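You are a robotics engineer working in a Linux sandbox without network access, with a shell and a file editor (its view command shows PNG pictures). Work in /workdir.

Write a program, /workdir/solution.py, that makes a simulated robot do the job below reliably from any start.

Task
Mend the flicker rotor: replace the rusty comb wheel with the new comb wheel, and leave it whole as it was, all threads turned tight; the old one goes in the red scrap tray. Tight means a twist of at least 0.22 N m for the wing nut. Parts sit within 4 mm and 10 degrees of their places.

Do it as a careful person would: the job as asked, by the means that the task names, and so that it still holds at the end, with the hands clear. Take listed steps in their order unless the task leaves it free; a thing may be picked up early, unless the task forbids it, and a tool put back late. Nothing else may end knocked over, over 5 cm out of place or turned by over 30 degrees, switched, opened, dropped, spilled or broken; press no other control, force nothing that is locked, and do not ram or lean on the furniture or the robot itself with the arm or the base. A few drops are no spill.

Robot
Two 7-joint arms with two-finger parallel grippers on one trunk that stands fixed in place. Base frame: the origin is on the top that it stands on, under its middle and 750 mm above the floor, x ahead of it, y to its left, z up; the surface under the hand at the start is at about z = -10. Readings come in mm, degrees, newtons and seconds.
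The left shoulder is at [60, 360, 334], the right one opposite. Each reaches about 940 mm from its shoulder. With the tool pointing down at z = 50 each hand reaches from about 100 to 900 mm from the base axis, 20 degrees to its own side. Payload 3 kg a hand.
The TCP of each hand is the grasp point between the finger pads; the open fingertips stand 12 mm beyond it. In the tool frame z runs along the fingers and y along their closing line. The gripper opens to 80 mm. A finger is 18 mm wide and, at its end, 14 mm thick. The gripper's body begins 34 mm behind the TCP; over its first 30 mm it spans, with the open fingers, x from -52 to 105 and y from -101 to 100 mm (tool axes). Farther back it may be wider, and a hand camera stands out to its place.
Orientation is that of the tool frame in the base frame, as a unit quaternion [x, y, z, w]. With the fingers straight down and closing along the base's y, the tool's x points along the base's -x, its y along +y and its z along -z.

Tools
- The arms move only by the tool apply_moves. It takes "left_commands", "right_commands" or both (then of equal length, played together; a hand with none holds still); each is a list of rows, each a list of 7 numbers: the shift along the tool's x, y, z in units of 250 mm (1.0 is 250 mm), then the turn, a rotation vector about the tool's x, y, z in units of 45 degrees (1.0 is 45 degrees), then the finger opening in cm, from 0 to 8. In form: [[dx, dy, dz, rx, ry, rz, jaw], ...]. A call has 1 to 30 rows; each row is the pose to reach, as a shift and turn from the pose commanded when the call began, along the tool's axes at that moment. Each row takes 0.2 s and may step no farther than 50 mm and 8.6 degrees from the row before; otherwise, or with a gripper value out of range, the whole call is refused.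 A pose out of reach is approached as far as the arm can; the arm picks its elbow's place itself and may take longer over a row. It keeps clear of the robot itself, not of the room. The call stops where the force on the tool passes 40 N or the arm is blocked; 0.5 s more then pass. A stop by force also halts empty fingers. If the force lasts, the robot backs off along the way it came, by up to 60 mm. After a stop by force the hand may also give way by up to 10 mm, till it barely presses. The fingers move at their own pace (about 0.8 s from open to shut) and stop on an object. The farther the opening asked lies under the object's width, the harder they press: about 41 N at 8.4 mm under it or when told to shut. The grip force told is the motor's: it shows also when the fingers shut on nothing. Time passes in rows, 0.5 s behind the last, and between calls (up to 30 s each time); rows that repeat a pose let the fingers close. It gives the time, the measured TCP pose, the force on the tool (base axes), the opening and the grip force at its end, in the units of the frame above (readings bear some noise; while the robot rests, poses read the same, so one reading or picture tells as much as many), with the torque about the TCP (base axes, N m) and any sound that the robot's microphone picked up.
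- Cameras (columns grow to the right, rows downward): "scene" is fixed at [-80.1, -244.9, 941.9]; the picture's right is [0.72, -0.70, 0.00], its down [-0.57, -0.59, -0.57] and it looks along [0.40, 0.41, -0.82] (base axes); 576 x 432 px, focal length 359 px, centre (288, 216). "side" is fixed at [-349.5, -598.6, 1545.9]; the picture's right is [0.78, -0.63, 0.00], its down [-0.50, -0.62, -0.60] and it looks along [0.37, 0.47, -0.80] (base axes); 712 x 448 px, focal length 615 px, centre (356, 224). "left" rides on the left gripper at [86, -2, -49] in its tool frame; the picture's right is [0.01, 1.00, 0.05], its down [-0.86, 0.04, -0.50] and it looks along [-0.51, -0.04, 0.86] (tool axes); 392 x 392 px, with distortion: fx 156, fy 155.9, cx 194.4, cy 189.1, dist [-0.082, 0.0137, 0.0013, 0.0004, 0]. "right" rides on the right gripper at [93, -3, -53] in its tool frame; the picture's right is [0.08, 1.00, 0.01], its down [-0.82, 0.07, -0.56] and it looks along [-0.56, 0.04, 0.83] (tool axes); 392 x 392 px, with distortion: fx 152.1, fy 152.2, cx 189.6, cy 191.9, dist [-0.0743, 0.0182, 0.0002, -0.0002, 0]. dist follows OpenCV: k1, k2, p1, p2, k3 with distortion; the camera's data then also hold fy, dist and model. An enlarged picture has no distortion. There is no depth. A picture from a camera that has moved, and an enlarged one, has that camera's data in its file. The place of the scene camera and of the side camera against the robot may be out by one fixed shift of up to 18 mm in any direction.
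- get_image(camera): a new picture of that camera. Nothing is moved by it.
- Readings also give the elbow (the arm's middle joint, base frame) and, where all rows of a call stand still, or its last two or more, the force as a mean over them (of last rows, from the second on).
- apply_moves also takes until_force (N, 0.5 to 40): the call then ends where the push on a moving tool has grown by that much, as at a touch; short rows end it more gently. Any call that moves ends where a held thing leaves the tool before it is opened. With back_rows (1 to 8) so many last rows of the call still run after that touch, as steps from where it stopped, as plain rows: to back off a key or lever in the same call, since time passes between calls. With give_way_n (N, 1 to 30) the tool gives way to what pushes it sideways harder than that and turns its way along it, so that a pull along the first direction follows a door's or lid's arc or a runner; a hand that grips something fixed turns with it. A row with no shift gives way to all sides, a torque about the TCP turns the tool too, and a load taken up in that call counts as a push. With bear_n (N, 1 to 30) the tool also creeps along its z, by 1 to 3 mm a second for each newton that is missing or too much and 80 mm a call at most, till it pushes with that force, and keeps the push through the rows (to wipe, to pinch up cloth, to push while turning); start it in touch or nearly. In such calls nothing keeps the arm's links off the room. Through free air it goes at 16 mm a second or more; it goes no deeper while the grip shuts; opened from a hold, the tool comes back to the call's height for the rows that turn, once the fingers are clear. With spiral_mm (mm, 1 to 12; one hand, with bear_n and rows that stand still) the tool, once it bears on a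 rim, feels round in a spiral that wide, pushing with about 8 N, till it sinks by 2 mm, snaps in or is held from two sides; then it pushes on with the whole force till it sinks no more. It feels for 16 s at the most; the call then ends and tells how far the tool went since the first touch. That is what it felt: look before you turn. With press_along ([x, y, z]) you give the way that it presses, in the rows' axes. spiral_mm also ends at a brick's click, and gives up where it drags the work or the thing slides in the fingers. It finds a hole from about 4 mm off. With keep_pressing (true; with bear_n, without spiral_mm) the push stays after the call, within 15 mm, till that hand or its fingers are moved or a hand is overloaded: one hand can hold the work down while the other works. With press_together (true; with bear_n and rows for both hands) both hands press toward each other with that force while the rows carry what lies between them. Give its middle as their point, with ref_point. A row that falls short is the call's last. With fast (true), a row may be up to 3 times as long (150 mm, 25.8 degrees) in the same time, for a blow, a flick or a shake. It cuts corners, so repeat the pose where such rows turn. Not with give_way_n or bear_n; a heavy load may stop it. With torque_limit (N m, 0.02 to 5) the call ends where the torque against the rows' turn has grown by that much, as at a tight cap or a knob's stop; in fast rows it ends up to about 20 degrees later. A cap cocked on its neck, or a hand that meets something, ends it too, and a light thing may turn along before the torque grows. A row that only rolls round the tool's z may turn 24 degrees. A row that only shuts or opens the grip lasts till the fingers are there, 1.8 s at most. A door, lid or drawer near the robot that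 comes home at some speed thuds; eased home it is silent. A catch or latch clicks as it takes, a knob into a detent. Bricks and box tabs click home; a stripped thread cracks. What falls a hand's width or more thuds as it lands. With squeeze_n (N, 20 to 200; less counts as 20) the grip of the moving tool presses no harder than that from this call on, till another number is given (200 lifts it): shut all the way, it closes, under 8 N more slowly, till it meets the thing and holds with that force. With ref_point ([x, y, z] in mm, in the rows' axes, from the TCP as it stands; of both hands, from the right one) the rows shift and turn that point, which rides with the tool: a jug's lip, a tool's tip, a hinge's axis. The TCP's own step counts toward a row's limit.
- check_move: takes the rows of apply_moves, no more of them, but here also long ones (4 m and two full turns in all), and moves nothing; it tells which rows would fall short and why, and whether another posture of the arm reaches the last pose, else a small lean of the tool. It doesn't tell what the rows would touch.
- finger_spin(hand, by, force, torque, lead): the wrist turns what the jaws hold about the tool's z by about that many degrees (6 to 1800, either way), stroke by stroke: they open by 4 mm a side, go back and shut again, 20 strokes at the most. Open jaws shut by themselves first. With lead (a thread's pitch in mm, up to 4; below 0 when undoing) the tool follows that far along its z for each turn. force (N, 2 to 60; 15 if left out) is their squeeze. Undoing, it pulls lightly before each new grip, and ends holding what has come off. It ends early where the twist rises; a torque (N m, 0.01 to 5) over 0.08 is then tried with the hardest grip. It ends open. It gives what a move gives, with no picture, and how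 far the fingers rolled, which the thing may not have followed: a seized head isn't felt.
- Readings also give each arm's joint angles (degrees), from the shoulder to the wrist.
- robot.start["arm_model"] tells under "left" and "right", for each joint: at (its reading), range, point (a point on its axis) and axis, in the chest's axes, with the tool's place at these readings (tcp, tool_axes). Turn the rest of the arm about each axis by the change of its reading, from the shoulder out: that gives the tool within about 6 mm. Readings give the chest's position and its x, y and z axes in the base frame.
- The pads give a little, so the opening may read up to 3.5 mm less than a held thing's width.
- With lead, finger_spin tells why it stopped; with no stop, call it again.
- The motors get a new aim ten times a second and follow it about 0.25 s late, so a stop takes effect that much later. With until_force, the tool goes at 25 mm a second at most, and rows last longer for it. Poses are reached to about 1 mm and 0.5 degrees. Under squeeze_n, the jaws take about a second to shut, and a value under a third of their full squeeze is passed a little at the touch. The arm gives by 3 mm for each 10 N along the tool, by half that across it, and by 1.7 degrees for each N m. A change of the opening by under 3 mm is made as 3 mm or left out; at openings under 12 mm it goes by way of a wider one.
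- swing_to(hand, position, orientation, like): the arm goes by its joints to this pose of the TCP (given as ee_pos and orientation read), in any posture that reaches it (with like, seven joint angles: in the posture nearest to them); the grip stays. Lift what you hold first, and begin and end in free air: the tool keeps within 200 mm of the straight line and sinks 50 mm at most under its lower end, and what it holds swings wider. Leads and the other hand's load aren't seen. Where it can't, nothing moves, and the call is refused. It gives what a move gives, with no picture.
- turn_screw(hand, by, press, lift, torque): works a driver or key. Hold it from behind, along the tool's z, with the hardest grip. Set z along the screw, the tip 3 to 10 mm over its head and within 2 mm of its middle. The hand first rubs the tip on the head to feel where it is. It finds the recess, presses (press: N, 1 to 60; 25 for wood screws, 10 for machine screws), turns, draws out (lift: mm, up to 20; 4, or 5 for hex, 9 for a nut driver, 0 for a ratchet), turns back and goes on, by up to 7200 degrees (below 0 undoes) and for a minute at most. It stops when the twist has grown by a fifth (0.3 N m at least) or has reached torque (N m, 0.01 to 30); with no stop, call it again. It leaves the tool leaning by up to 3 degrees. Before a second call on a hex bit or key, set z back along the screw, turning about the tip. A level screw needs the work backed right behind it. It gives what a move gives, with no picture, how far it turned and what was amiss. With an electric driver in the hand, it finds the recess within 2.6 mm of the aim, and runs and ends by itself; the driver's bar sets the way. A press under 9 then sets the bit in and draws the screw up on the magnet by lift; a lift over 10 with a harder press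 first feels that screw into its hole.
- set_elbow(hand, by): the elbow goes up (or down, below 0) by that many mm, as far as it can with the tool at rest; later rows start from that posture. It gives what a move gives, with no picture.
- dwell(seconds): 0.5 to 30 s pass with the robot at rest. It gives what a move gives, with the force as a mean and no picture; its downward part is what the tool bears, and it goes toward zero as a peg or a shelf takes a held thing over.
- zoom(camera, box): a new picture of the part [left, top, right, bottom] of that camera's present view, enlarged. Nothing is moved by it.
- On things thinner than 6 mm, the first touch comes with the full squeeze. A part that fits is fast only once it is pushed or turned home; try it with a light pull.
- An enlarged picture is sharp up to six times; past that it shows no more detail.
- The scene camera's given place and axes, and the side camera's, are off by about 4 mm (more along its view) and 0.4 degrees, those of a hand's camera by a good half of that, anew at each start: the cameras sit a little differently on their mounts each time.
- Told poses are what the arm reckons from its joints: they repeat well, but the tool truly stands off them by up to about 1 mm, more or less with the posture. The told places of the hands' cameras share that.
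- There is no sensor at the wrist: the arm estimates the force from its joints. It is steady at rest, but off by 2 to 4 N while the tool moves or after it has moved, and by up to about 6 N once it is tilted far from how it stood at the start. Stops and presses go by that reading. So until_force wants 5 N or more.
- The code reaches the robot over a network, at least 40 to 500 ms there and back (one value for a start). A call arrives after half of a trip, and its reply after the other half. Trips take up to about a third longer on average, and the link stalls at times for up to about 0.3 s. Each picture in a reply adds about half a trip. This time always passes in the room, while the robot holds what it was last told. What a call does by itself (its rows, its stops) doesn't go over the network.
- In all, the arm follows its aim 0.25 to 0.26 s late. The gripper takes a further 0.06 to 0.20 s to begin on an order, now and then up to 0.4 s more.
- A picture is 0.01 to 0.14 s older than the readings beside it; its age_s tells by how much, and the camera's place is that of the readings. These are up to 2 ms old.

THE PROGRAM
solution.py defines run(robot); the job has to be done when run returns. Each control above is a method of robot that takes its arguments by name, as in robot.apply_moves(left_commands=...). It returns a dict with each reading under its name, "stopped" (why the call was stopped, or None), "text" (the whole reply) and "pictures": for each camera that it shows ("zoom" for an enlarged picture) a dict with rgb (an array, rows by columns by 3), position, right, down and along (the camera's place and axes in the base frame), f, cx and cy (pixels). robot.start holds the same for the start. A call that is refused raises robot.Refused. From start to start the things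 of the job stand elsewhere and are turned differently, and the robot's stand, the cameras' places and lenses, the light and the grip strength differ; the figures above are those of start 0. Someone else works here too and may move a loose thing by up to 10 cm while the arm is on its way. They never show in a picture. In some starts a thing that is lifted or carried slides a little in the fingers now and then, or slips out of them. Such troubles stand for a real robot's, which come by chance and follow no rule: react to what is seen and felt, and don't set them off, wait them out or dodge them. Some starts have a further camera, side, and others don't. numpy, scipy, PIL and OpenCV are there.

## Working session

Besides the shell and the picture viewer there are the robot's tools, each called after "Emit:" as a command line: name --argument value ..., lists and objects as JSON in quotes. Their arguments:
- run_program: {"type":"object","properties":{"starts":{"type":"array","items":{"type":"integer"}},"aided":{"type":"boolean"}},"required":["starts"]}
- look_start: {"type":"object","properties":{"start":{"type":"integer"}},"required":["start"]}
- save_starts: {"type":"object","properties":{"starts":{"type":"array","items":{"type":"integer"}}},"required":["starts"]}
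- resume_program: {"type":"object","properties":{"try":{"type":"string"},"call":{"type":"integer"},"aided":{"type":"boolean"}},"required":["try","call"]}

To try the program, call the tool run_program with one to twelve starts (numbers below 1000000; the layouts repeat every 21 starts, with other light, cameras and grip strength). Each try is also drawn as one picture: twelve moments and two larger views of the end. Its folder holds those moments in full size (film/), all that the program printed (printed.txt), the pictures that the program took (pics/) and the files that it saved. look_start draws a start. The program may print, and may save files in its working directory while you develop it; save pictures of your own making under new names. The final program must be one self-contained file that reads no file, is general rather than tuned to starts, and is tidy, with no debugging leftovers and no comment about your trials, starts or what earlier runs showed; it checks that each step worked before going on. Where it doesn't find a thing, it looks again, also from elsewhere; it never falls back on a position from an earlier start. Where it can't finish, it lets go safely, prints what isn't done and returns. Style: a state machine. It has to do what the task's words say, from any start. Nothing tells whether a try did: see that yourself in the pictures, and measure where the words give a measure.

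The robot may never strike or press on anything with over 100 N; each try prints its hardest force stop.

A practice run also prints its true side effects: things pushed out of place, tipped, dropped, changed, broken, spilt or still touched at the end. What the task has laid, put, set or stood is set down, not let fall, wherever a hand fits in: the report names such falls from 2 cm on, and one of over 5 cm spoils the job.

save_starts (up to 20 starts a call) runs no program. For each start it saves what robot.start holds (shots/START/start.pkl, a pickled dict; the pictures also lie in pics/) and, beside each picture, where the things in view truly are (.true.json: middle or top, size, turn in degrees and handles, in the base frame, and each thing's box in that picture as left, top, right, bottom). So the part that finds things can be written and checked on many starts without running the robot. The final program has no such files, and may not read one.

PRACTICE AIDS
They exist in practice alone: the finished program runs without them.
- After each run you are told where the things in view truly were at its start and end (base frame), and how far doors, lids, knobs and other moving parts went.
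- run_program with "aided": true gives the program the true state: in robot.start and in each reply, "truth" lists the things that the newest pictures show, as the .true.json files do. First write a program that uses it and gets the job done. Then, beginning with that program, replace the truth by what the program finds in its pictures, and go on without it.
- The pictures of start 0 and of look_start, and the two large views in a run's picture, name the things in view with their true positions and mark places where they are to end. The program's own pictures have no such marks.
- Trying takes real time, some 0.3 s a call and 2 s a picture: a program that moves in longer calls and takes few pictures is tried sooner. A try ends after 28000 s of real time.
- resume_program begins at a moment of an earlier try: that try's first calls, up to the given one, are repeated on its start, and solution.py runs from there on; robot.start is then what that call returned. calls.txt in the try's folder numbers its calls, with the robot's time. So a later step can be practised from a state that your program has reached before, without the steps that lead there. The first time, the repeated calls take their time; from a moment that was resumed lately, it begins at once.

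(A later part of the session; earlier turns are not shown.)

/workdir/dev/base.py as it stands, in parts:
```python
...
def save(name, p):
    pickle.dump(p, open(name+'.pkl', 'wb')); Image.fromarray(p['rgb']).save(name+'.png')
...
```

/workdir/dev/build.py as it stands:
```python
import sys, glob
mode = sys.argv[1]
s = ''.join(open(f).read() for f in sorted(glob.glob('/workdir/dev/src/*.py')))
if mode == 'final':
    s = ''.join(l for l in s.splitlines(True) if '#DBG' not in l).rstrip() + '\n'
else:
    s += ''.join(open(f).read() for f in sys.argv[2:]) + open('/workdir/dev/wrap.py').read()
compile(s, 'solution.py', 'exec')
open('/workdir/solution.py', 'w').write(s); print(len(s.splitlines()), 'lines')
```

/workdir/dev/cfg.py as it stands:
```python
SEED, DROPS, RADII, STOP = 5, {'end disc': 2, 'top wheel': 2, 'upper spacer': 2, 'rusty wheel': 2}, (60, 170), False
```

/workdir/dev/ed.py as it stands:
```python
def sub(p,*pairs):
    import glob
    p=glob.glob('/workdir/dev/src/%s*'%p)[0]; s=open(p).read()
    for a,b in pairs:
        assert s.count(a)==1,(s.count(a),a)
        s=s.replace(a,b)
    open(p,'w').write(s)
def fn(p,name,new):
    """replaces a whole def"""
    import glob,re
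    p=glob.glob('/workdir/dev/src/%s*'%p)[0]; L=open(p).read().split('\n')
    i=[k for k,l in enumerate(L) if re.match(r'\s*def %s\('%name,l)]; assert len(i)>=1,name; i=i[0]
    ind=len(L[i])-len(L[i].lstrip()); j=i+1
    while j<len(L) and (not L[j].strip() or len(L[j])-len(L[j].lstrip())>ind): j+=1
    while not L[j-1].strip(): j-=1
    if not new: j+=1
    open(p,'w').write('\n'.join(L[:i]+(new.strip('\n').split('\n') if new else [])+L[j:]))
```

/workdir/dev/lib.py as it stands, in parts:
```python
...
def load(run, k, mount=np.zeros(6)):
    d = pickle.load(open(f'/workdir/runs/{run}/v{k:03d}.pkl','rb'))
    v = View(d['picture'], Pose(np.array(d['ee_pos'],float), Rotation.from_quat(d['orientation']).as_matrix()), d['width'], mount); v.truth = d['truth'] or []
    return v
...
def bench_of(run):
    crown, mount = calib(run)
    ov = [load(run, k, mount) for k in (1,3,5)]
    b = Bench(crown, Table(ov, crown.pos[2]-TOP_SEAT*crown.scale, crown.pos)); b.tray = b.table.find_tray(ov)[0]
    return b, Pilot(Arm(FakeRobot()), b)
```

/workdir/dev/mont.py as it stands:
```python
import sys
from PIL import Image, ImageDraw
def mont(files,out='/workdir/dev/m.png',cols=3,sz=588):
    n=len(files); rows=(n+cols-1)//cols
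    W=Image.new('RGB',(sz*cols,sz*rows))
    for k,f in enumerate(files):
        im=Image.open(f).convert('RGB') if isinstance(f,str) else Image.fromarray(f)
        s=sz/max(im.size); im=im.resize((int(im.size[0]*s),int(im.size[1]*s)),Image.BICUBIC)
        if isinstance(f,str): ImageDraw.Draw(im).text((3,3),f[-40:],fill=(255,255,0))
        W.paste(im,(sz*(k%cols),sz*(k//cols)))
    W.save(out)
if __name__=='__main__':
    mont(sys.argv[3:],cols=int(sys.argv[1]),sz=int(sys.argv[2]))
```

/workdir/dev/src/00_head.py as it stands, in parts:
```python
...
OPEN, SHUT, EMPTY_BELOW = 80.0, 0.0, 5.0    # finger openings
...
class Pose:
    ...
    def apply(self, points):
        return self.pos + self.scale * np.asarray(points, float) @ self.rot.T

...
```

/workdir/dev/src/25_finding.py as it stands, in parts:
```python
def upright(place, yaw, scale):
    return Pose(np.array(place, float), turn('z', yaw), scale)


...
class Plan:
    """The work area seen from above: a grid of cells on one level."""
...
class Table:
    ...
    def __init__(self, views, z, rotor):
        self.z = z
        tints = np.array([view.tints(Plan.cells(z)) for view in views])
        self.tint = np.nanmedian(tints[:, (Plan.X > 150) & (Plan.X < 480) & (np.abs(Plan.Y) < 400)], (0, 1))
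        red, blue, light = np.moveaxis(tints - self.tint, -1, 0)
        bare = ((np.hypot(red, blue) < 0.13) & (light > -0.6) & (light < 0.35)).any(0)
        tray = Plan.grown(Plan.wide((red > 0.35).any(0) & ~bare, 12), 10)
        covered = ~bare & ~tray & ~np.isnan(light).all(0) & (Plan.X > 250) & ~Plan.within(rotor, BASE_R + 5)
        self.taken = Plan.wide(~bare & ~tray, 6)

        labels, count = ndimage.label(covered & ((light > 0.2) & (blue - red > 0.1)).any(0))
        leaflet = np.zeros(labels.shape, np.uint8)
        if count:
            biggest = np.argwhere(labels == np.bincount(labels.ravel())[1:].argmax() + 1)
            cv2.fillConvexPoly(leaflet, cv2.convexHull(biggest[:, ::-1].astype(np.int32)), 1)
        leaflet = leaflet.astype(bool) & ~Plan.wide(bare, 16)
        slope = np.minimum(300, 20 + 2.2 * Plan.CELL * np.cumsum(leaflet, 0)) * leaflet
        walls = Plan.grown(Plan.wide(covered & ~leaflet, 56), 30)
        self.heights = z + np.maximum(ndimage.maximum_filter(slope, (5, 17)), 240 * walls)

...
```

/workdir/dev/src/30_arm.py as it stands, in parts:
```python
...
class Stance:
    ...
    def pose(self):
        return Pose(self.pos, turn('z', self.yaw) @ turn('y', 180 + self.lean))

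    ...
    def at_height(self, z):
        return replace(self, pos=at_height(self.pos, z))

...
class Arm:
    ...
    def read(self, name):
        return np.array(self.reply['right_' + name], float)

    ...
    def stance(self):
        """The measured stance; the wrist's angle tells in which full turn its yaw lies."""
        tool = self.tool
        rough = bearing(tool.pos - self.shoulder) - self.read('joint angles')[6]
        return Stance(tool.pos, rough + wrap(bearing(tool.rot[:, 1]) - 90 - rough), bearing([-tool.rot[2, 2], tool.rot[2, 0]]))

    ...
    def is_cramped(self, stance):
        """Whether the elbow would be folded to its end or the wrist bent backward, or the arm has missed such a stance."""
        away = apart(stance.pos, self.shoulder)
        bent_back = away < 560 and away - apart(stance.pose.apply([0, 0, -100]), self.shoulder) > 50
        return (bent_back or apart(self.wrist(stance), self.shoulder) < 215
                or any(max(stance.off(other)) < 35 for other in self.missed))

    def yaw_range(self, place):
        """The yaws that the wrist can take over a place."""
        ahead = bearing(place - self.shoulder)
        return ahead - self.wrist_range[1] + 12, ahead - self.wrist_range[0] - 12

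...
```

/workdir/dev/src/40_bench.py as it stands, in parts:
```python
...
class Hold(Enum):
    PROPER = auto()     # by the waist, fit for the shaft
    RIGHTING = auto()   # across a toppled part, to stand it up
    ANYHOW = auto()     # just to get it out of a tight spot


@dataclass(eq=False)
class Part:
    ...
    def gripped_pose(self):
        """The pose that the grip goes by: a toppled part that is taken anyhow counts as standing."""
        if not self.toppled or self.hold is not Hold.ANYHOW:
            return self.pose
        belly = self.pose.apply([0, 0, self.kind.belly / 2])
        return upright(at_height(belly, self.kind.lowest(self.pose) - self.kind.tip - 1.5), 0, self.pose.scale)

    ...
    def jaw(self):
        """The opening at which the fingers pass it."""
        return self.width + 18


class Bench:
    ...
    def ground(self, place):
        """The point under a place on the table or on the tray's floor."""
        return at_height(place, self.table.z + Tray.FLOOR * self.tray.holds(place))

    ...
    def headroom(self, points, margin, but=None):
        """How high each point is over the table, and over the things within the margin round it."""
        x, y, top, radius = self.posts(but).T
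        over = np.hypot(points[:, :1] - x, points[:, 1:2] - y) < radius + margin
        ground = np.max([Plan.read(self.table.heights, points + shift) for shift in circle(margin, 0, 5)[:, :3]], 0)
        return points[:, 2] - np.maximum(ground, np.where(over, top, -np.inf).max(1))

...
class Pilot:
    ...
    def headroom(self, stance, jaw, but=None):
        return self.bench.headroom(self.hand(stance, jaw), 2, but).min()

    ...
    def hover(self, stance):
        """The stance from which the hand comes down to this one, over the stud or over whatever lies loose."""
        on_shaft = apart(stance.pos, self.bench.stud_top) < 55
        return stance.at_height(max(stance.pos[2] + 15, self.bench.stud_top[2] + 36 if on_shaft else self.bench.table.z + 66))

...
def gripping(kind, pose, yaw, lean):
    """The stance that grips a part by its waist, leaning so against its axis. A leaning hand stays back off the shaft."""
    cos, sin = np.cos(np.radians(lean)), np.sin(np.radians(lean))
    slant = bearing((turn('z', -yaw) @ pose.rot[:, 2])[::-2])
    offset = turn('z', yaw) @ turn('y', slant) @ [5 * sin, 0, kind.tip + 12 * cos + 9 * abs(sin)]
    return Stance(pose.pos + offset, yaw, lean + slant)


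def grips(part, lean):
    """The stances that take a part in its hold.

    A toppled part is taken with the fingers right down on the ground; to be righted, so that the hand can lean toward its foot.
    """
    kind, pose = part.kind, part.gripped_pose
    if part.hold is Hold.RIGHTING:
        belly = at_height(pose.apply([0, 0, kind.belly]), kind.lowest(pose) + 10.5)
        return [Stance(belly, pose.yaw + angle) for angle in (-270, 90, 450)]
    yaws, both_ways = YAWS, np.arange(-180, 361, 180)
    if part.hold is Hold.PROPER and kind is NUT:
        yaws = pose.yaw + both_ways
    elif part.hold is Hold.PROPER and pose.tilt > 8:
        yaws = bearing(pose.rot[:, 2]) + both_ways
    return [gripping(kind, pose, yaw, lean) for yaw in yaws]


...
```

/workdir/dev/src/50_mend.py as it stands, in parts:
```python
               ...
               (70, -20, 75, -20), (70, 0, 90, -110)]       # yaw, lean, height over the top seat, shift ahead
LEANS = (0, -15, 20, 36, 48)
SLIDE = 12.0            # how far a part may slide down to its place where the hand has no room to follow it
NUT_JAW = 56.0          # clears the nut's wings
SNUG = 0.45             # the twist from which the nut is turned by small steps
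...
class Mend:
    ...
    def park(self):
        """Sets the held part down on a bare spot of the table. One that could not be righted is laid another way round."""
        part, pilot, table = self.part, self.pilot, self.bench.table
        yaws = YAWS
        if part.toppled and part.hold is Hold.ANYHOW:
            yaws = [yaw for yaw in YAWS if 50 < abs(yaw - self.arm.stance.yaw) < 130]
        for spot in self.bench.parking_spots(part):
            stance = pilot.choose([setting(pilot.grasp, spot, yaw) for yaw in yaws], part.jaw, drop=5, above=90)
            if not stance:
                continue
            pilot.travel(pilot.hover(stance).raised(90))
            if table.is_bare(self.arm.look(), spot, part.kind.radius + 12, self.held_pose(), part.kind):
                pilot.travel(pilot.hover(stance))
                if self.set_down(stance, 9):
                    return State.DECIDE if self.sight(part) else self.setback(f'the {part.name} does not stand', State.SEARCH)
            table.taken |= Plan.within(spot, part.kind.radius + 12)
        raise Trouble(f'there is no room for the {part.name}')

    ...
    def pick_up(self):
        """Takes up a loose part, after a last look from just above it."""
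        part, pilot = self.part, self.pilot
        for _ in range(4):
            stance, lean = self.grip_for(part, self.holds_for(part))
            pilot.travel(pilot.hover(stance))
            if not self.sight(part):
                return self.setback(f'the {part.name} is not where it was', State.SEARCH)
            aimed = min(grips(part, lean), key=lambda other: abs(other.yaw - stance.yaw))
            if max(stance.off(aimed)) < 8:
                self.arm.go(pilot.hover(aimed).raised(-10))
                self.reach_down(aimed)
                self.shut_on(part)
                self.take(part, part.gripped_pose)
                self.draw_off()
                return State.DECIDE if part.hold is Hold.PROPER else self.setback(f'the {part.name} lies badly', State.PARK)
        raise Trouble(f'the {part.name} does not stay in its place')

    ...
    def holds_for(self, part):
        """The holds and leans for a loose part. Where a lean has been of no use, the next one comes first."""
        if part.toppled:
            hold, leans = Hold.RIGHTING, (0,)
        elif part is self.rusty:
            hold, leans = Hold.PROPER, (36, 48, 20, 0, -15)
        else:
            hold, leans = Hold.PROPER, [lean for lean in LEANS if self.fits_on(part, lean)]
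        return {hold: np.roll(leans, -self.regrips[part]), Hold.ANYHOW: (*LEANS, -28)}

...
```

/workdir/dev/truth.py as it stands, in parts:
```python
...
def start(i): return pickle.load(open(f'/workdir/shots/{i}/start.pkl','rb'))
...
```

View /workdir/dev/m.png

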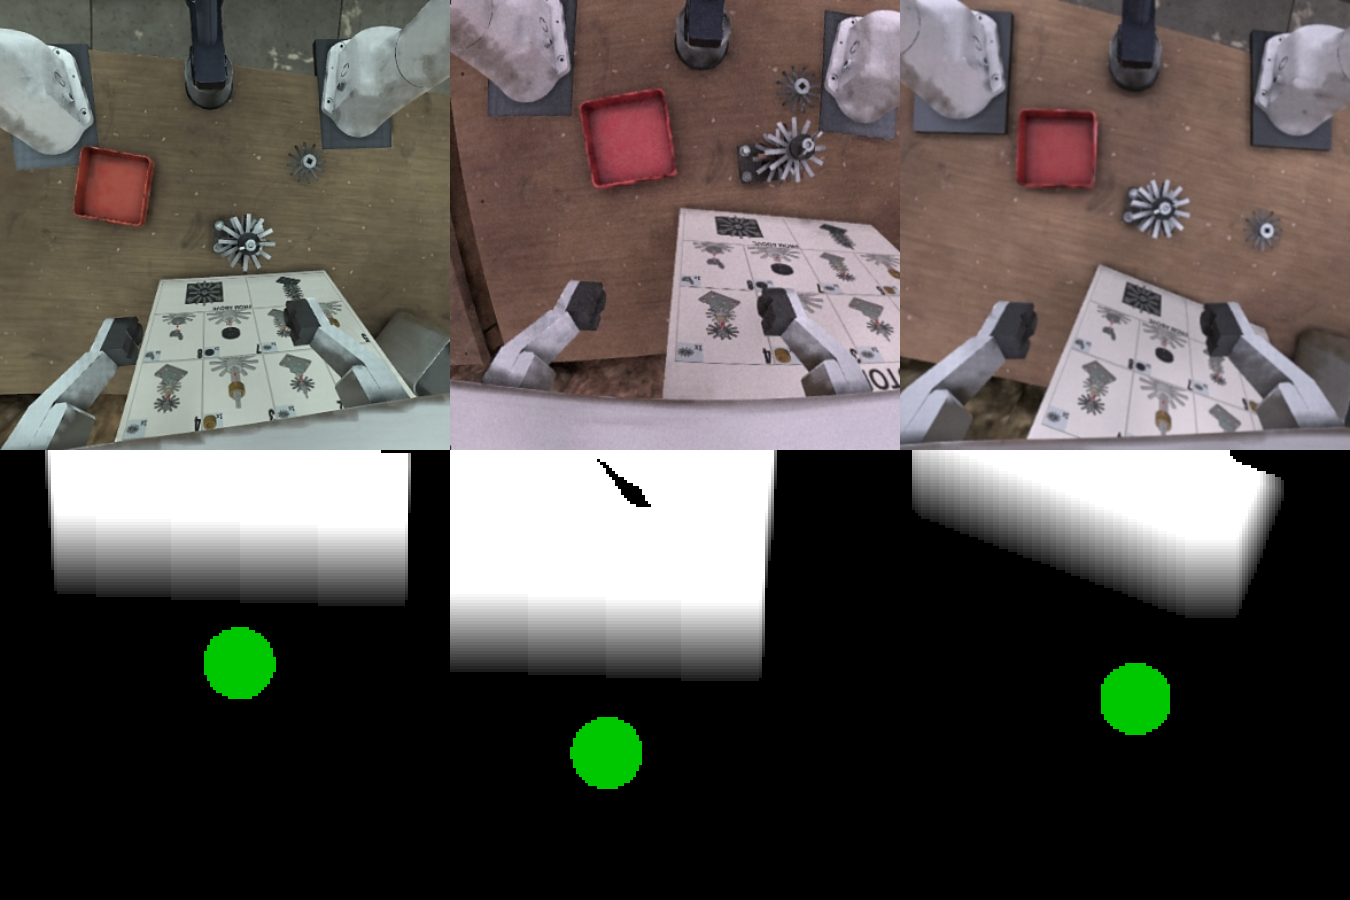

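```bash
cd /workdir/dev && ls ../runs | sed 's/_start/ /' | awk '{a[$2]=$1} END {for (k in a) printf "%s_start%s ", a[k], k}' > latest.txt; cat latest.txt; cat > t6.py <<'E'
from lib import *
import json
for run in sorted(open('latest.txt').read().split(), key=lambda r:int(r.split('start')[1])):
    s=int(run.split('start')[1])
    try: b,p = bench_of(run)
    except Exception as e: print(run,'skip'); continue
    t=[t for k in (1,3,5) for t in load(run,k).truth if t['name']=='leaflet' and 'centre' in t]
    if not t: print(run,'no truth'); continue
    t=t[0]; P=upright([*t['centre'][:2],0],t['yaw']+90,1); W,D,H=t['size']
    out=[]
    for y in (-W/2,-W/4,0,W/4,W/2):
        xs=np.arange(-D/2-80,D/2,1.); pts=P.apply(np.stack([xs,0*xs+y,0*xs],1)); h=Plan.read(b.table.heights,pts)-b.table.z
        out.append([int(xs[np.argmax(h>lev)]+D/2) for lev in (1,50,200)])
    print(run, t['size'], t['yaw'], out)
E
python3 t6.py
```

```text
021_start0 038_start1 024_start2 021_start3 039_start4 026_start5 026_start6 039_start7 021_start8 039_start9 031_start10 034_start11 038_start12 038_start13 038_start14 025_start15 038_start16 019_start17 026_start18 038_start19 021_start0 [400.0, 184.0, 253.0] -83.0 [[-8, 4, 73], [-7, 5, 69], [-11, 1, 69], [-11, 1, 70], [-7, 5, 74]]
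038_start1 [417.0, 191.0, 263.0] -95.0 [[-5, 7, 75], [-10, 2, 70], [-11, 1, 69], [-12, 0, 68], [-10, 2, 70]]
024_start2 [388.0, 178.0, 245.0] -87.0 [[-9, 3, 71], [-12, 0, 68], [-11, 1, 69], [-14, -2, 67], [-8, 4, 72]]
021_start3 [429.0, 197.0, 271.0] -95.0 [[-8, 4, 73], [-13, -1, 67], [-10, 2, 70], [-12, 0, 69], [-13, -1, 67]]
039_start4 [404.0, 185.0, 255.0] -92.0 [[-8, 4, 72], [-8, 4, 73], [-7, 5, 73], [-7, 5, 73], [-6, 6, 74]]
026_start5 [447.0, 205.0, 282.0] -82.0 [[-10, -2, 67], [-11, 1, 66], [-11, 1, 67], [-12, 1, 69], [-4, 8, 77]]
026_start6 [388.0, 178.0, 245.0] -89.0 [[-3, 9, 77], [-5, 7, 75], [-8, 4, 72], [-6, 6, 74], [-4, 8, 76]]
039_start7 [439.0, 201.0, 278.0] -92.0 [[-9, 3, 71], [-9, 3, 71], [-9, 3, 71], [-9, 3, 71], [-9, 3, 71]]
021_start8 [442.0, 203.0, 279.0] -101.0 [[-7, 5, 75], [-12, 0, 65], [-13, -1, 64], [-14, -2, 67], [-11, 1, 66]]
039_start9 [391.0, 179.0, 247.0] -111.0 [[-6, 7, 79], [-18, -6, 55], [-19, -9, 56], [-20, -8, 57], [-19, -6, 55]]
031_start10 [416.0, 191.0, 262.0] -94.0 [[-11, 1, 69], [-14, -2, 66], [-13, -1, 67], [-13, 0, 68], [-12, 0, 68]]
034_start11 [421.0, 193.0, 266.0] -88.0 [[-5, 7, 75], [-6, 6, 74], [-6, 6, 74], [-6, 6, 74], [-3, 9, 77]]
038_start12 [432.0, 198.0, 273.0] -81.0 [[-12, 0, 65], [-11, 1, 66], [-10, 2, 67], [-9, 3, 68], [-4, 8, 77]]
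038_start13 [431.0, 198.0, 272.0] -89.0 [[-4, 8, 76], [-6, 6, 74], [-5, 7, 75], [-7, 5, 73], [-5, 7, 75]]
038_start14 [390.0, 179.0, 246.0] -105.0 [[-1, 12, 82], [-14, -2, 64], [-11, -3, 63], [-13, 0, 62], [-14, -2, 65]]
025_start15 [410.0, 188.0, 259.0] -109.0 [[-7, 5, 77], [-17, -9, 58], [-19, -6, 57], [-16, -7, 60], [-17, -5, 59]]
038_start16 [452.0, 207.0, 286.0] -94.0 [[-2, 10, 78], [-10, 2, 70], [-10, 2, 70], [-10, 2, 70], [-10, 2, 67]]
019_start17 [395.0, 181.0, 249.0] -90.0 [[-9, 3, 71], [-9, 3, 71], [-9, 3, 71], [-9, 3, 71], [-9, 3, 71]]
026_start18 [411.0, 188.0, 260.0] -72.0 [[-14, -6, 61], [-15, -6, 61], [-15, -2, 61], [-15, -2, 61], [-7, 6, 77]]
038_start19 [394.0, 181.0, 249.0] -78.0 [[-16, -4, 65], [-16, -4, 66], [-15, -3, 66], [-15, -3, 67], [-6, 6, 76]]
```

```bash
cd /workdir/dev && nproc && cat > t6.py <<'E'
from lib import *
from multiprocessing import Pool
def job(a):
    run,n,mode=a
    b,p = bench_of(run); part=[b.stack.pop() for _ in range(n)][-1]; part.hold=Hold.ANYHOW; b.loose.append(part)
    if mode>0: b.table.heights=np.maximum(b.table.z,b.table.heights-20)
    G=np.arange(-170,171,10); im=np.zeros((len(G),len(G),3),np.uint8)
    for i,dx in enumerate(G):
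        for j,dy in enumerate(G):
            pos=at_height(b.crown.pos+[dx,dy,0],b.table.z)
            if Plan.read(b.table.heights,pos+[part.kind.radius-8,0,0])>b.table.z+1 or np.hypot(dx,dy)<30+part.kind.radius: im[i,j]=90; continue
            part.pose=upright(b.ground(pos),0,b.crown.scale); ok=False
            for off in ((0,) if mode<2 else (0,-1,1)):
              jaw=part.jaw if not off else OPEN
              for lean in (0,-15,20,36,48,-28):
                for yaw in range(-90,301,15 if mode<3 else 5):
                    s=gripping(part.kind,part.pose,yaw,lean); s=replace(s,pos=s.pose.apply([0,off*(OPEN-part.width-8)/2,0]))
                    lo,hi=p.arm.yaw_range(s.pos)
                    if lo<yaw<hi and not p.arm.is_cramped(p.hover(s)) and p.headroom(s,jaw,part)>-2: ok=True;break
                if ok: break
              if ok: break
            im[i,j]=(0,160,0) if ok else (220,0,0)
    return cv2.resize(im[::-1,::-1],(280,280),interpolation=cv2.INTER_NEAREST)
J=[(r,n,m) for r,n in (('039_start4',2),('039_start7',4),('039_start9',3)) for m in range(4)]
ims=Pool(4).map(job,J)
from PIL import Image
Image.fromarray(np.vstack([np.hstack(ims[k:k+4]) for k in (0,4,8)])).save('m.png')
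E
time OMP_NUM_THREADS=1 python3 t6.py
```

```text
2
Still running in the background as job /tmp/bash_jobs.1000/affb3a3dcb86 (pid 6796).
```

View /workdir/dev/m.png

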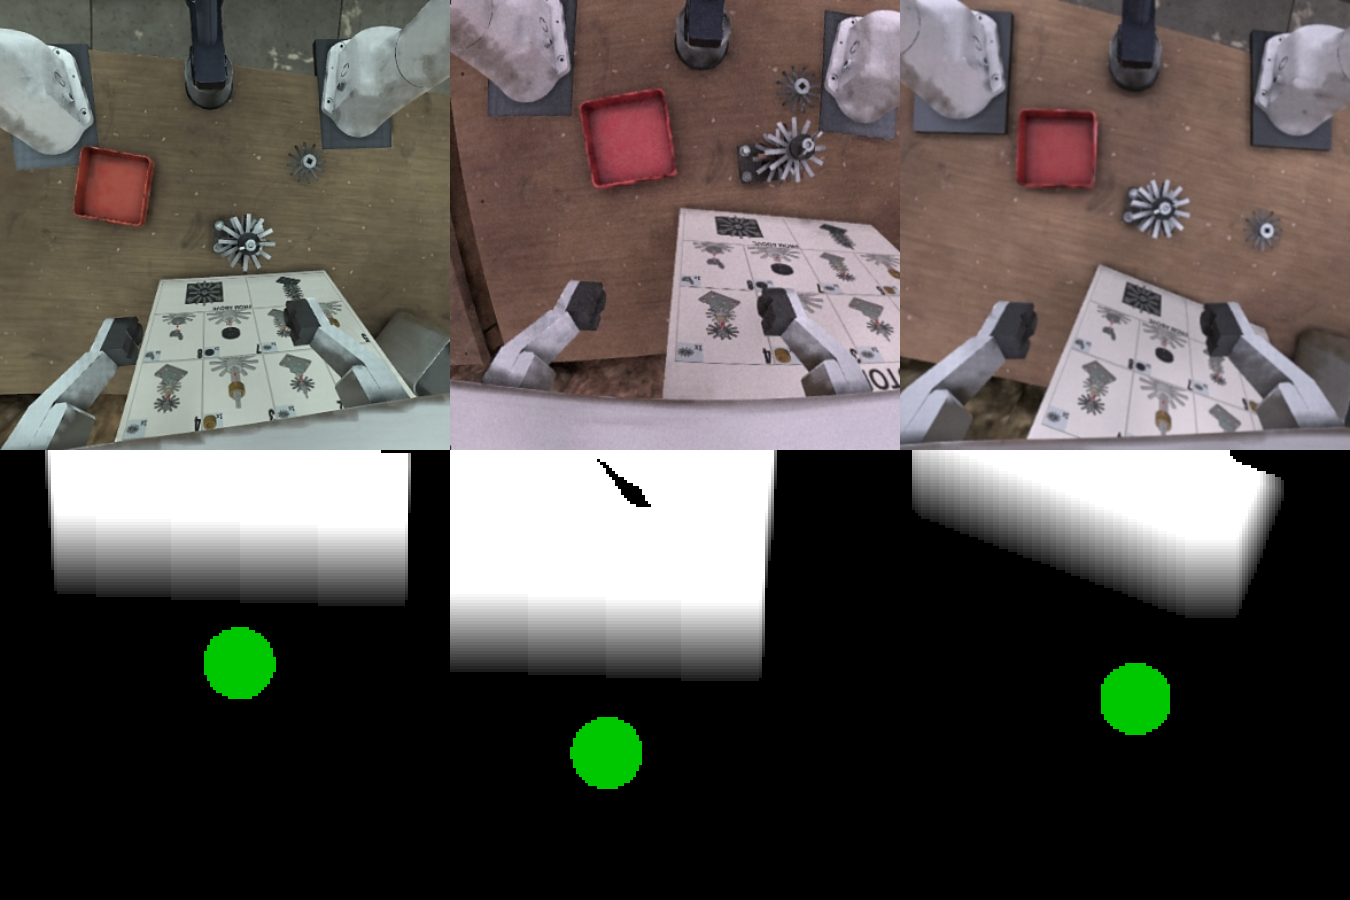

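View /workdir/dev/m.png

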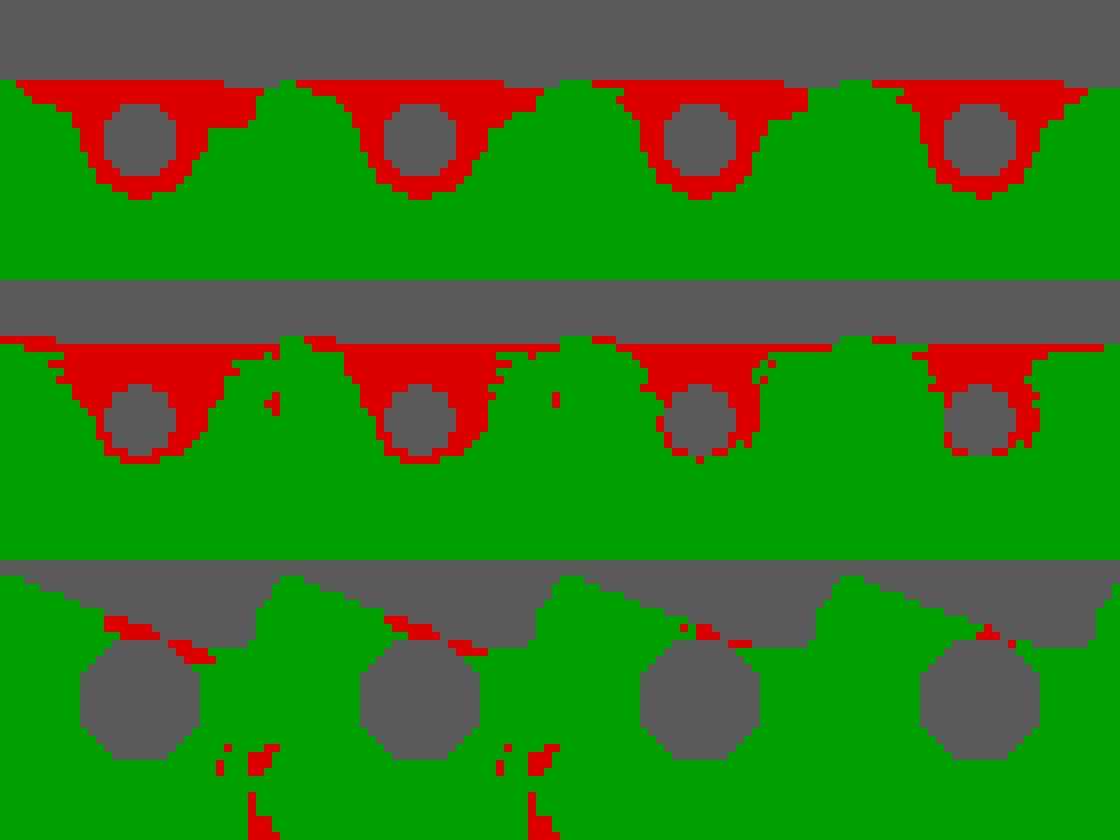

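```bash
cd /workdir/dev && grep -E "^ +(29[89]|30[0-7]|31[12]) " ../runs/039_start9/log.txt | cut -c1-260; python3 - <<'E'
import pickle
s=pickle.load(open('/workdir/shots/0/start.pkl','rb'))
m=s['arm_model']['right']
for k in m: print(k,m[k])
E
```

```text
    298 apply 1  t 333.3 [351.5 -49.1 118. ] yaw 134.7 lean -9.8 F [-0.4 -0.8  3.3] Tz -0.27 w 47.7 J -25 12 66 151 -4 24
    299 apply 10  t 335.9 [352.  -51.7 118.3] yaw 59.9 lean -27.8 F [-1.  -1.5  1.8] Tz -0.26 w 47.7 J -19 20 69 163 32 -21
    300 apply 2  t 336.9 [353.  -52.1  56.4] yaw 60.0 lean -28.3 F [-1.3 -2.1  2.1] Tz -0.35 w 47.7 J 1 32 44 160 19 -32
    301 zoom v053 {'box': [106, 93, 282, 269]}
    302 apply 1  t 338.2 [352.3 -51.4  46.3] yaw 60.2 lean -27.9 F [-0.7 -0.4  2.3] Tz -0.27 w 47.7 J 13 29 29 160 6 -32
    303 apply 21 {'until_force': 6.0} t 340.1 [353.3 -51.   38.9] yaw 60.0 lean -27.6 F [ 0.1 -0.4  1. ] Tz -0.25 w 47.7 J 20 29 20 159 -2 -32
    304 apply 5 {'until_force': 6.0} t 341.7 [352.1 -51.6  46.3] yaw 60.6 lean -27.9 F [-0.3 -1.3  1.8] Tz -0.24 w 47.7 J 20 28 20 160 -2 -32
    305 apply 1  t 342.5 [352.  -51.6  46.1] yaw 60.6 lean -27.9 F [-0.2 -1.3  1.8] Tz -0.25 w 47.7 J 21 28 20 160 -2 -32
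    306 apply 3 {'until_force': 25} t 343.6 [351.2 -51.6  61.3] yaw 60.6 lean -27.7 F [-1.9 -0.6  0.7] Tz -0.38 w 47.7 J 19 24 21 161 -2 -30
    307 check right hand would fall short: row 4 (row 4: joint 6 at its end (1 is at the shoulder); short by 34.0 mm and 0.0 degrees; another posture of the arm reaches the last pose)
    311 apply 1  t 345.1 [351.3 -51.5  61.2] yaw 60.6 lean -27.9 F [-1.8 -0.8  0.7] Tz -0.38 w 47.7 J 19 24 21 161 -2 -30
    312 apply 3 {'until_force': 25} t 346.2 [352.3 -52.1  76.5] yaw 60.6 lean -27.7 F [-1.5 -0.6  0.5] Tz -0.3 w 47.7 J 16 20 24 162 -5 -27
at [36.89, 18.87, 4.57, 93.06, -1.6, 68.15, 41.84]
range [[-164.0, 164.0], [-99.0, 99.0], [-164.0, 164.0], [6.0, 174.0], [-164.0, 164.0], [-33.0, 179.0], [-209.0, 119.0]]
point [[60.0, -360.0, 0.0], [60.0, -360.0, 0.0], [141.7, -298.7, 299.1], [200.0, -246.7, 272.5], [490.1, 9.6, 206.0], [490.1, 9.6, 206.0], [555.7, 68.3, 99.0]]
axis [[0.0, 0.0, 1.0], [-0.6003, 0.7998, 0.0], [0.2586, 0.1941, 0.9463], [-0.6586, 0.752, 0.0257], [0.6918, 0.6186, -0.3724], [-0.6667, 0.7454, -0.0002], [-0.0001, -0.0003, -1.0]]
slides [False, False, False, False, False, False, False]
tcp [555.7, 68.2, -1.0]
tool_axes [[-1.0, 0.0005, 0.0001], [0.0005, 1.0, -0.0003], [-0.0001, -0.0003, -1.0]]
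```

```bash
cd /workdir/dev && python3 - <<'E'
from ed import *
sub('30',("self.shoulder) > 50","self.shoulder) > 42"))
sub('25',("np.minimum(300, 20 + 2.2 * Plan.CELL","np.minimum(300, 2.2 * Plan.CELL"))
sub('40',("""    ANYHOW = auto()     # just to get it out of a tight spot
""","""    ANYHOW = auto()     # just to get it out of a tight spot
    RAKING = auto()     # likewise, with the wide open hand so far aside that one finger rakes it in
"""),
("""        \"\"\"The pose that the grip goes by: a toppled part that is taken anyhow counts as standing.\"\"\"
        if not self.toppled or self.hold is not Hold.ANYHOW:""","""        \"\"\"The pose that the grip goes by: a toppled part counts as standing, unless it is to be righted.\"\"\"
        if not self.toppled or self.hold is Hold.RIGHTING:"""),
("        return self.width + 18\n","        return OPEN if self.hold is Hold.RAKING else self.width + 18\n"),
("""    return [gripping(kind, pose, yaw, lean) for yaw in yaws]
""","""    stances = [gripping(kind, pose, yaw, lean) for yaw in yaws]
    if part.hold is Hold.RAKING:
        aside = (OPEN - part.width) / 2 - 4
        return [replace(stance, pos=stance.pose.apply([0, y, 0])) for stance in stances for y in (-aside, aside)]
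    return stances
"""))
sub('50',("if part.toppled and part.hold is Hold.ANYHOW:","if part.toppled and part.hold is not Hold.RIGHTING:"),
("Hold.ANYHOW: (*LEANS, -28)}","Hold.ANYHOW: TIGHT_LEANS, Hold.RAKING: TIGHT_LEANS}"),
("LEANS = (0, -15, 20, 36, 48)\n","LEANS = (0, -15, 20, 36, 48)\nTIGHT_LEANS = (*LEANS, -22, -28)\n"),
("aimed = min(grips(part, lean), key=lambda other: abs(other.yaw - stance.yaw))","aimed = min(grips(part, lean), key=lambda other: sum(stance.off(other)))"))
E
sed -i 's/TIGHT_LEANS/ALL_LEANS/g' src/50_mend.py; python3 build.py dev cfg.py x4.py
```

```text
1787 lines
```

Emit:
run_program --starts '[4,7,9]' --aided true

```text
start 4: the program ran to its end; ended at 290 s after 202 calls; force stops 0; side effects: rotor disc was dropped, not set down; picture: runs/040_start4/film.png
truly, at the start (base frame, mm): comb wheel middle [354.0, 39.0, 67.0], turned -98.0 degrees; comb wheel middle [189.0, 219.0, 7.0], turned 62.0 degrees; brass spacer middle [354.0, 39.0, 109.0], turned -98.0 degrees; comb wheel middle [354.0, 39.0, 123.0], turned -98.0 degrees; end disc middle [354.0, 39.0, 134.0], turned -98.0 degrees; wing nut middle [354.0, 39.0, 148.0], turned 98.0 degrees; rusty comb wheel middle [354.0, 39.0, 95.0], turned -98.0 degrees; red scrap tray inside top [218.0, -228.0, 3.0], turned -105.0 degrees; flicker case middle [706.0, 492.0, 107.0], turned -41.0 degrees; leaflet middle [538.0, 45.0, 127.0], turned -92.0 degrees
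truly, at the end (base frame, mm): comb wheel middle [354.0, 39.0, 67.0], turned -98.0 degrees; comb wheel middle [189.0, 219.0, 7.0], turned 62.0 degrees; brass spacer middle [354.0, 39.0, 109.0], turned -98.0 degrees; comb wheel middle [354.0, 39.0, 123.0], turned -98.0 degrees; end disc middle [405.0, -72.0, 2.0], turned -78.0 degrees; wing nut middle [349.0, 204.0, 10.0], turned -51.0 degrees; rusty comb wheel middle [354.0, 39.0, 95.0], turned -98.0 degrees; red scrap tray inside top [218.0, -228.0, 3.0], turned -105.0 degrees; leaflet middle [538.0, 45.0, 127.0], turned -92.0 degrees; red scrap tray middle [218.0, -228.0, 13.0], turned -105.0 degrees
DROP end disc 129 [([405.0, -72.0, 2.0], 'tilt', 0, 'r', 122, 'h', -1)]
PICK_UP end disc : the end disc is out of reach
PICK_UP end disc : the end disc is out of reach
PICK_UP end disc : the end disc is out of reach
PICK_UP end disc : the end disc is out of reach
PICK_UP end disc : the end disc is out of reach
PICK_UP end disc : the end disc is out of reach
PICK_UP end disc : the end disc is out of reach
PICK_UP end disc : the end disc is out of reach
Giving up: the end disc is out of reach. Not done: scrapping the rusty wheel, rebuilding the rotor with the new wheel, tightening the wing nut

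start 7: the program ran to its end; ended at 1481 s after 1091 calls; force stops 1, the hardest at 40 N; side effects: none; picture: runs/040_start7/film.png
truly, at the start (base frame, mm): comb wheel middle [233.0, 149.0, 65.0], turned -81.0 degrees; brass spacer middle [233.0, 149.0, 79.0], turned -81.0 degrees; comb wheel middle [77.0, 209.0, 5.0], turned -132.0 degrees; brass spacer middle [233.0, 149.0, 107.0], turned -81.0 degrees; comb wheel middle [233.0, 149.0, 121.0], turned -81.0 degrees; end disc middle [233.0, 149.0, 132.0], turned -81.0 degrees; wing nut middle [233.0, 149.0, 147.0], turned -37.0 degrees; rusty comb wheel middle [233.0, 149.0, 93.0], turned -81.0 degrees; red scrap tray inside top [208.0, -135.0, 1.0], turned -78.0 degrees; leaflet middle [448.0, 189.0, 136.0], turned -92.0 degrees; flicker case middle [396.0, 681.0, 108.0], turned -53.0 degrees
truly, at the end (base frame, mm): comb wheel middle [233.0, 149.0, 65.0], turned -83.0 degrees; brass spacer middle [233.0, 149.0, 79.0], turned -83.0 degrees; comb wheel middle [233.0, 149.0, 93.0], turned -176.0 degrees; brass spacer middle [234.0, 149.0, 106.0], turned -73.0 degrees; comb wheel middle [233.0, 149.0, 120.0], turned -176.0 degrees; end disc middle [234.0, 148.0, 131.0], turned 123.0 degrees; wing nut middle [233.0, 149.0, 145.0], turned -171.0 degrees; rusty comb wheel middle [209.0, -136.0, 9.0], turned -78.0 degrees; red scrap tray inside top [208.0, -135.0, 1.0], turned -78.0 degrees; red scrap tray middle [208.0, -135.0, 12.0], turned -78.0 degrees
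DROP end disc 129 [([286.0, 32.0, 1.0], 'tilt', 0, 'r', 128, 'h', 1)]
PICK_UP end disc : the end disc lies badly
DROP end disc 152 [([281.0, 42.0, 1.0], 'tilt', 0, 'r', 117, 'h', 1)]
PICK_UP end disc : the end disc lies badly
DROP top wheel 131 [([274.0, 51.0, 10.0], 'tilt', 7, 'r', 106, 'h', -3)]
PICK_UP top wheel : the top wheel lies badly
DROP top wheel 101 [([289.0, 65.0, 9.0], 'tilt', 6, 'r', 100, 'h', -3)]
PICK_UP top wheel : the top wheel lies badly
DROP upper spacer 120 [([245.0, 50.0, 3.0], 'tilt', 0, 'r', 99, 'h', 1)]
DROP upper spacer 140 [([209.0, 38.0, 11.0], 'tilt', 90, 'r', 113, 'h', -5)]
PICK_UP upper spacer : the upper spacer lies badly
PICK_UP upper spacer : the upper spacer lies badly
DROP rusty wheel 161 [([287.0, 12.0, 5.0], 'tilt', 0, 'r', 147, 'h', 1)]
DROP rusty wheel 144 [([131.0, 47.0, 8.0], 'tilt', 6, 'r', 145, 'h', -4)]
PICK_UP end disc : the end disc is not where it was
The rotor is mended and the rusty wheel lies in the scrap tray.

start 9: the program ran to its end; ended at 933 s after 761 calls; force stops 0; side effects: none; picture: runs/040_start9/film.png
truly, at the start (base frame, mm): comb wheel middle [306.0, 44.0, 54.0], turned -102.0 degrees; brass spacer middle [306.0, 44.0, 67.0], turned -102.0 degrees; comb wheel middle [342.0, 294.0, -2.0], turned 1.0 degrees; brass spacer middle [306.0, 44.0, 93.0], turned -102.0 degrees; comb wheel middle [306.0, 44.0, 106.0], turned -102.0 degrees; end disc middle [306.0, 44.0, 117.0], turned -102.0 degrees; wing nut middle [306.0, 44.0, 130.0], turned 110.0 degrees; rusty comb wheel middle [306.0, 44.0, 80.0], turned -102.0 degrees; red scrap tray inside top [191.0, -149.0, -5.0], turned -90.0 degrees; leaflet middle [574.0, 91.0, 114.0], turned -111.0 degrees; flicker case middle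 [673.0, 452.0, 97.0], turned -105.0 degrees
truly, at the end (base frame, mm): comb wheel middle [306.0, 44.0, 54.0], turned -103.0 degrees; brass spacer middle [306.0, 44.0, 67.0], turned -103.0 degrees; comb wheel middle [306.0, 44.0, 80.0], turned -16.0 degrees; brass spacer middle [307.0, 44.0, 93.0], turned -58.0 degrees; comb wheel middle [306.0, 44.0, 106.0], turned 72.0 degrees; end disc middle [307.0, 44.0, 116.0], turned 75.0 degrees; wing nut middle [306.0, 44.0, 129.0], turned -109.0 degrees; rusty comb wheel middle [192.0, -148.0, 2.0], turned -145.0 degrees; red scrap tray inside top [191.0, -149.0, -5.0], turned -90.0 degrees; red scrap tray middle [191.0, -149.0, 6.0], turned -90.0 degrees
DROP end disc 129 [([356.0, -68.0, -7.0], 'tilt', 0, 'r', 123, 'h', 0)]
DROP end disc 152 [([371.0, -83.0, -7.0], 'tilt', 0, 'r', 143, 'h', 0)]
DROP top wheel 131 [([345.0, -42.0, 2.0], 'tilt', 6, 'r', 94, 'h', -2)]
DROP top wheel 101 [([375.0, -59.0, -2.0], 'tilt', 0, 'r', 124, 'h', 0)]
DROP upper spacer 120 [([318.0, -60.0, -4.0], 'tilt', 0, 'r', 105, 'h', 0)]
DROP upper spacer 140 [([294.0, -88.0, -4.0], 'tilt', 0, 'r', 133, 'h', 0)]
DROP rusty wheel 161 [([385.0, -92.0, 3.0], 'tilt', 8, 'r', 157, 'h', 0)]
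SCRAP rusty wheel : the arm fell short
INSPECT rusty wheel : the scrap tray is not to be seen
The rotor is mended and the rusty wheel lies in the scrap tray.
```

```bash
cd /workdir/dev && grep -n "stopped" ../runs/040_start7/log.txt | grep -v "TOUCH\|torque" | cut -c1-330; W=200 ./lg 040_start9 "TROUBLE SCRAP" 14 22; echo; W=200 ./lg 040_start9 "TROUBLE INSPECT" 14 22
```

```text
476:    449 apply 18 {'until_force': 6.0} t 628.6 [ 387.7 -299.3   13.7] yaw 45.0 lean 0.1 F [ 1.2 -0.9  1.2] Tz 0.15 w 30.7 J 129 -29 -137 154 -82 19 stopped in row 16 (right hand): the force on the tool passed its limit at 40 N (the readings are from after the stop)
1064:    990 apply 4 {'bear_n': 7, 'spiral_mm': 3, 'press_along': [0.01, 0.0, 1.0]} t 1276.9 [232.7 148.6 157.5] yaw 166.4 lean -0.4 F [ 0.7 -0.9  1.7] Tz 0.14 w 17.1 J 27 18 43 129 -19 38 the right tool went since the first touch: [0.0, 0.0, -0.3] stopped in row 4 (right hand): it sank and bears again, or is held from two sides
STATE PICK_UP rusty wheel
 510 apply 6 t 548.3 [382.7 -91. 108.3] yaw 165.3 lean 28.5 w 47.8 
 511 apply 2 t 549.2 [383.9 -91.8 56.1] yaw 164.9 lean 28.8 w 47.8 
sight 0.58 [383.7 -92. -3.7] 65.45 tilt 7.66 from [383.8 -91.7 -4. ]
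 513 apply 1 t 550.4 [382.7 -91.6 45.9] yaw 165.1 lean 28.4 w 47.8 
 514 apply 11 {uf6.0} t 553.2 [383.5 -92.4 15.4] yaw 165.1 lean 28.3 w 47.8 
 515 apply 1 t 554.4 [383.5 -92.4 15.4] yaw 165.1 lean 28.3 w 28.6 
 516 apply 9 {uf28} t 556.7 [383.2 -91.9 56.5] yaw 165.1 lean 28.3 w 28.6 
STATE DECIDE rusty wheel
STATE SCRAP rusty wheel
 519 apply 3 t 558.4 [382.6 -91.1 165.9] yaw 165.1 lean 28.3 w 28.6 
 520 apply 8 t 560.0 [289. -74.4 165.3] yaw 133.2 lean 28.3 w 28.6 
 521 apply 4 t 561.4 [383.3 -91.7 166.9] yaw 164.8 lean 28.5 w 28.6 
TROUBLE SCRAP the arm fell short
STATE RECOVER rusty wheel
 522 apply 3 {uf25} t 562.5 [383.1 -91.7 181.8] yaw 164.8 lean 28.5 w 28.6 
STATE DECIDE rusty wheel
STATE SCRAP rusty wheel
 523 check row 3, 4, 5, 6, 7, 8, 9, 10, 11 (row 3: joint 1 at its end (1 is at the shoulder); short by 26.0 mm and 4.0 degrees; another posture of the a
 524 check row 11 (row 11: joint 1 at its end (1 is at the shoulder); short by 21.0 mm and 0.0 degrees; another posture of the arm reaches the last pose
 526 check row 3, 4, 5, 6, 7, 8, 9 (row 3: joint 1 at its end (1 is at the shoulder); short by 26.0 mm and 4.0 degrees; another posture of the arm reach
 527 check row 11 (row 11: joint 1 at its end (1 is at the shoulder); short by 21.0 mm and 0.0 degrees; another posture of the arm reaches the last pose
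 529 apply 2 t 564.2 [383.1 -91.6 119.4] yaw 165.2 lean 28.1 w 28.6 
 530 apply 2 t 565.2 [339.8 -30.3 118.9] yaw 165.0 lean 28.5 w 28.6 
 531 apply 1 t 565.9 [339.4 -30.2 136.4] yaw 165.1 lean 28.1 w 28.6 
 532 apply 4 t 568.9 [340.3 -30.5 136.5] yaw 135.1 lean 35.7 w 28.6 
 533 apply 1 t 569.6 [340.1 -30.5 107.6] yaw 135.3 lean 35.6 w 28.6 
 534 apply 5 t 571.6 [ 189.7 -145.8 109.1] yaw 134.9 lean 35.8 w 28.6 
 535 apply 1 t 572.4 [ 189.3 -146.3 77.2] yaw 134.8 lean 35.7 w 28.6 
tray [ 0. 0. -4.] 0.23 [([191.0, -149.0, 6.0], -90.0, 0, -10.0)]
 537 apply 1 t 573.4 [ 189.9 -145.8 48.2] yaw 135.1 lean 35.8 w 28.6 
 538 apply 15 {uf6.0} t 576.6 [ 189.8 -146.7 14. ] yaw 135.1 lean 35.6 w 28.6 stopped in row 13 TOUCH
set down [-0. -0.2 0.6] 0.0
 539 apply 1 t 577.8 [ 189.7 -146.6 14. ] yaw 135.1 lean 35.6 w 47.7 
 540 apply 4 t 579.1 [ 189.7 -146.4 66.6] yaw 135.1 lean 35.5 w 47.7 

STATE INSPECT wing nut
 736 apply 11 t 913.1 [307.6 45.3 401.8] yaw 13.7 lean 0.4 w 56.2 
 737 apply 6 t 914.9 [307.9 43.9 185. ] yaw 13.7 lean 0.1 w 56.2 
nut 0.76 (array([-0. , 0.1, -1.1]), 71) [([306.0, 44.0, 129.0], -109.0, 0, 119.0)]
final nut gap [-0. 0.1 -1.1] [(0.6204999050563462, array([ 0.2, -0.3, -0.3]), -6.010821023243016)]
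 741 apply 1 t 916.8 [308.1 44. 205.6] yaw 13.6 lean -0.2 w 56.2 
 742 apply 12 t 919.8 [ 181.5 -111. 206. ] yaw 105.2 lean 15.1 w 56.2 
tray [ 192. -148. -9.6] 0.59 [([191.0, -149.0, 6.0], -90.0, 0, -10.0)]
 746 apply 3 t 921.6 [ 180.8 -110.5 295.8] yaw 104.9 lean 15.1 w 56.2 
 747 apply 1 t 922.4 [ 184.9 -121.2 294.4] yaw 104.9 lean 15.1 w 56.2 
tray [ 192. -148. -9.6] 0.6 [([191.0, -149.0, 6.0], -90.0, 0, -10.0)]
TROUBLE INSPECT the scrap tray is not to be seen
STATE RECOVER rusty wheel
 749 apply 1 t 923.4 [ 184.8 -121. 294.3] yaw 105.0 lean 15.2 w 56.2 
 750 apply 3 {uf25} t 924.6 [ 184.7 -121.1 310.2] yaw 105.1 lean 15.1 w 56.2 
STATE DECIDE rusty wheel
STATE INSPECT rusty wheel
 752 apply 6 t 926.6 [306.8 43.6 310.6] yaw 104.8 lean 0.3 w 56.2 
 753 apply 4 t 927.9 [305.8 44.7 186.1] yaw 105.3 lean -0.2 w 56.2 
nut 0.8 (array([-0.1, -0. , -1.4]), 71) [([306.0, 44.0, 129.0], -109.0, 0, 119.0)]
final nut gap [-0.1 -0. -1.4] [(0.6965825060792048, array([ 0.2, -0.5, 0.1]), -6.087606923878759)]
 757 apply 1 t 929.5 [305.3 44.9 205.6] yaw 105.3 lean -0.2 w 56.2 
 758 apply 5 t 931.1 [ 182.3 -110.9 206.1] yaw 105.0 lean 14.8 w 56.2 
tray [ 192. -148. -9.6] 0.64 [([191.0, -149.0, 6.0], -90.0, 0, -10.0)]
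sight 0.6 [ 191.8 -148.7 -5.1] 35.4 tilt 0.0 from [ 191.7 -148.5 -5.2]
 761 apply 4 t 933.2 [ 182.6 -110.7 330. ] yaw 105.0 lean 14.8 w 56.2 
real 849.85 cpu 70.04
```

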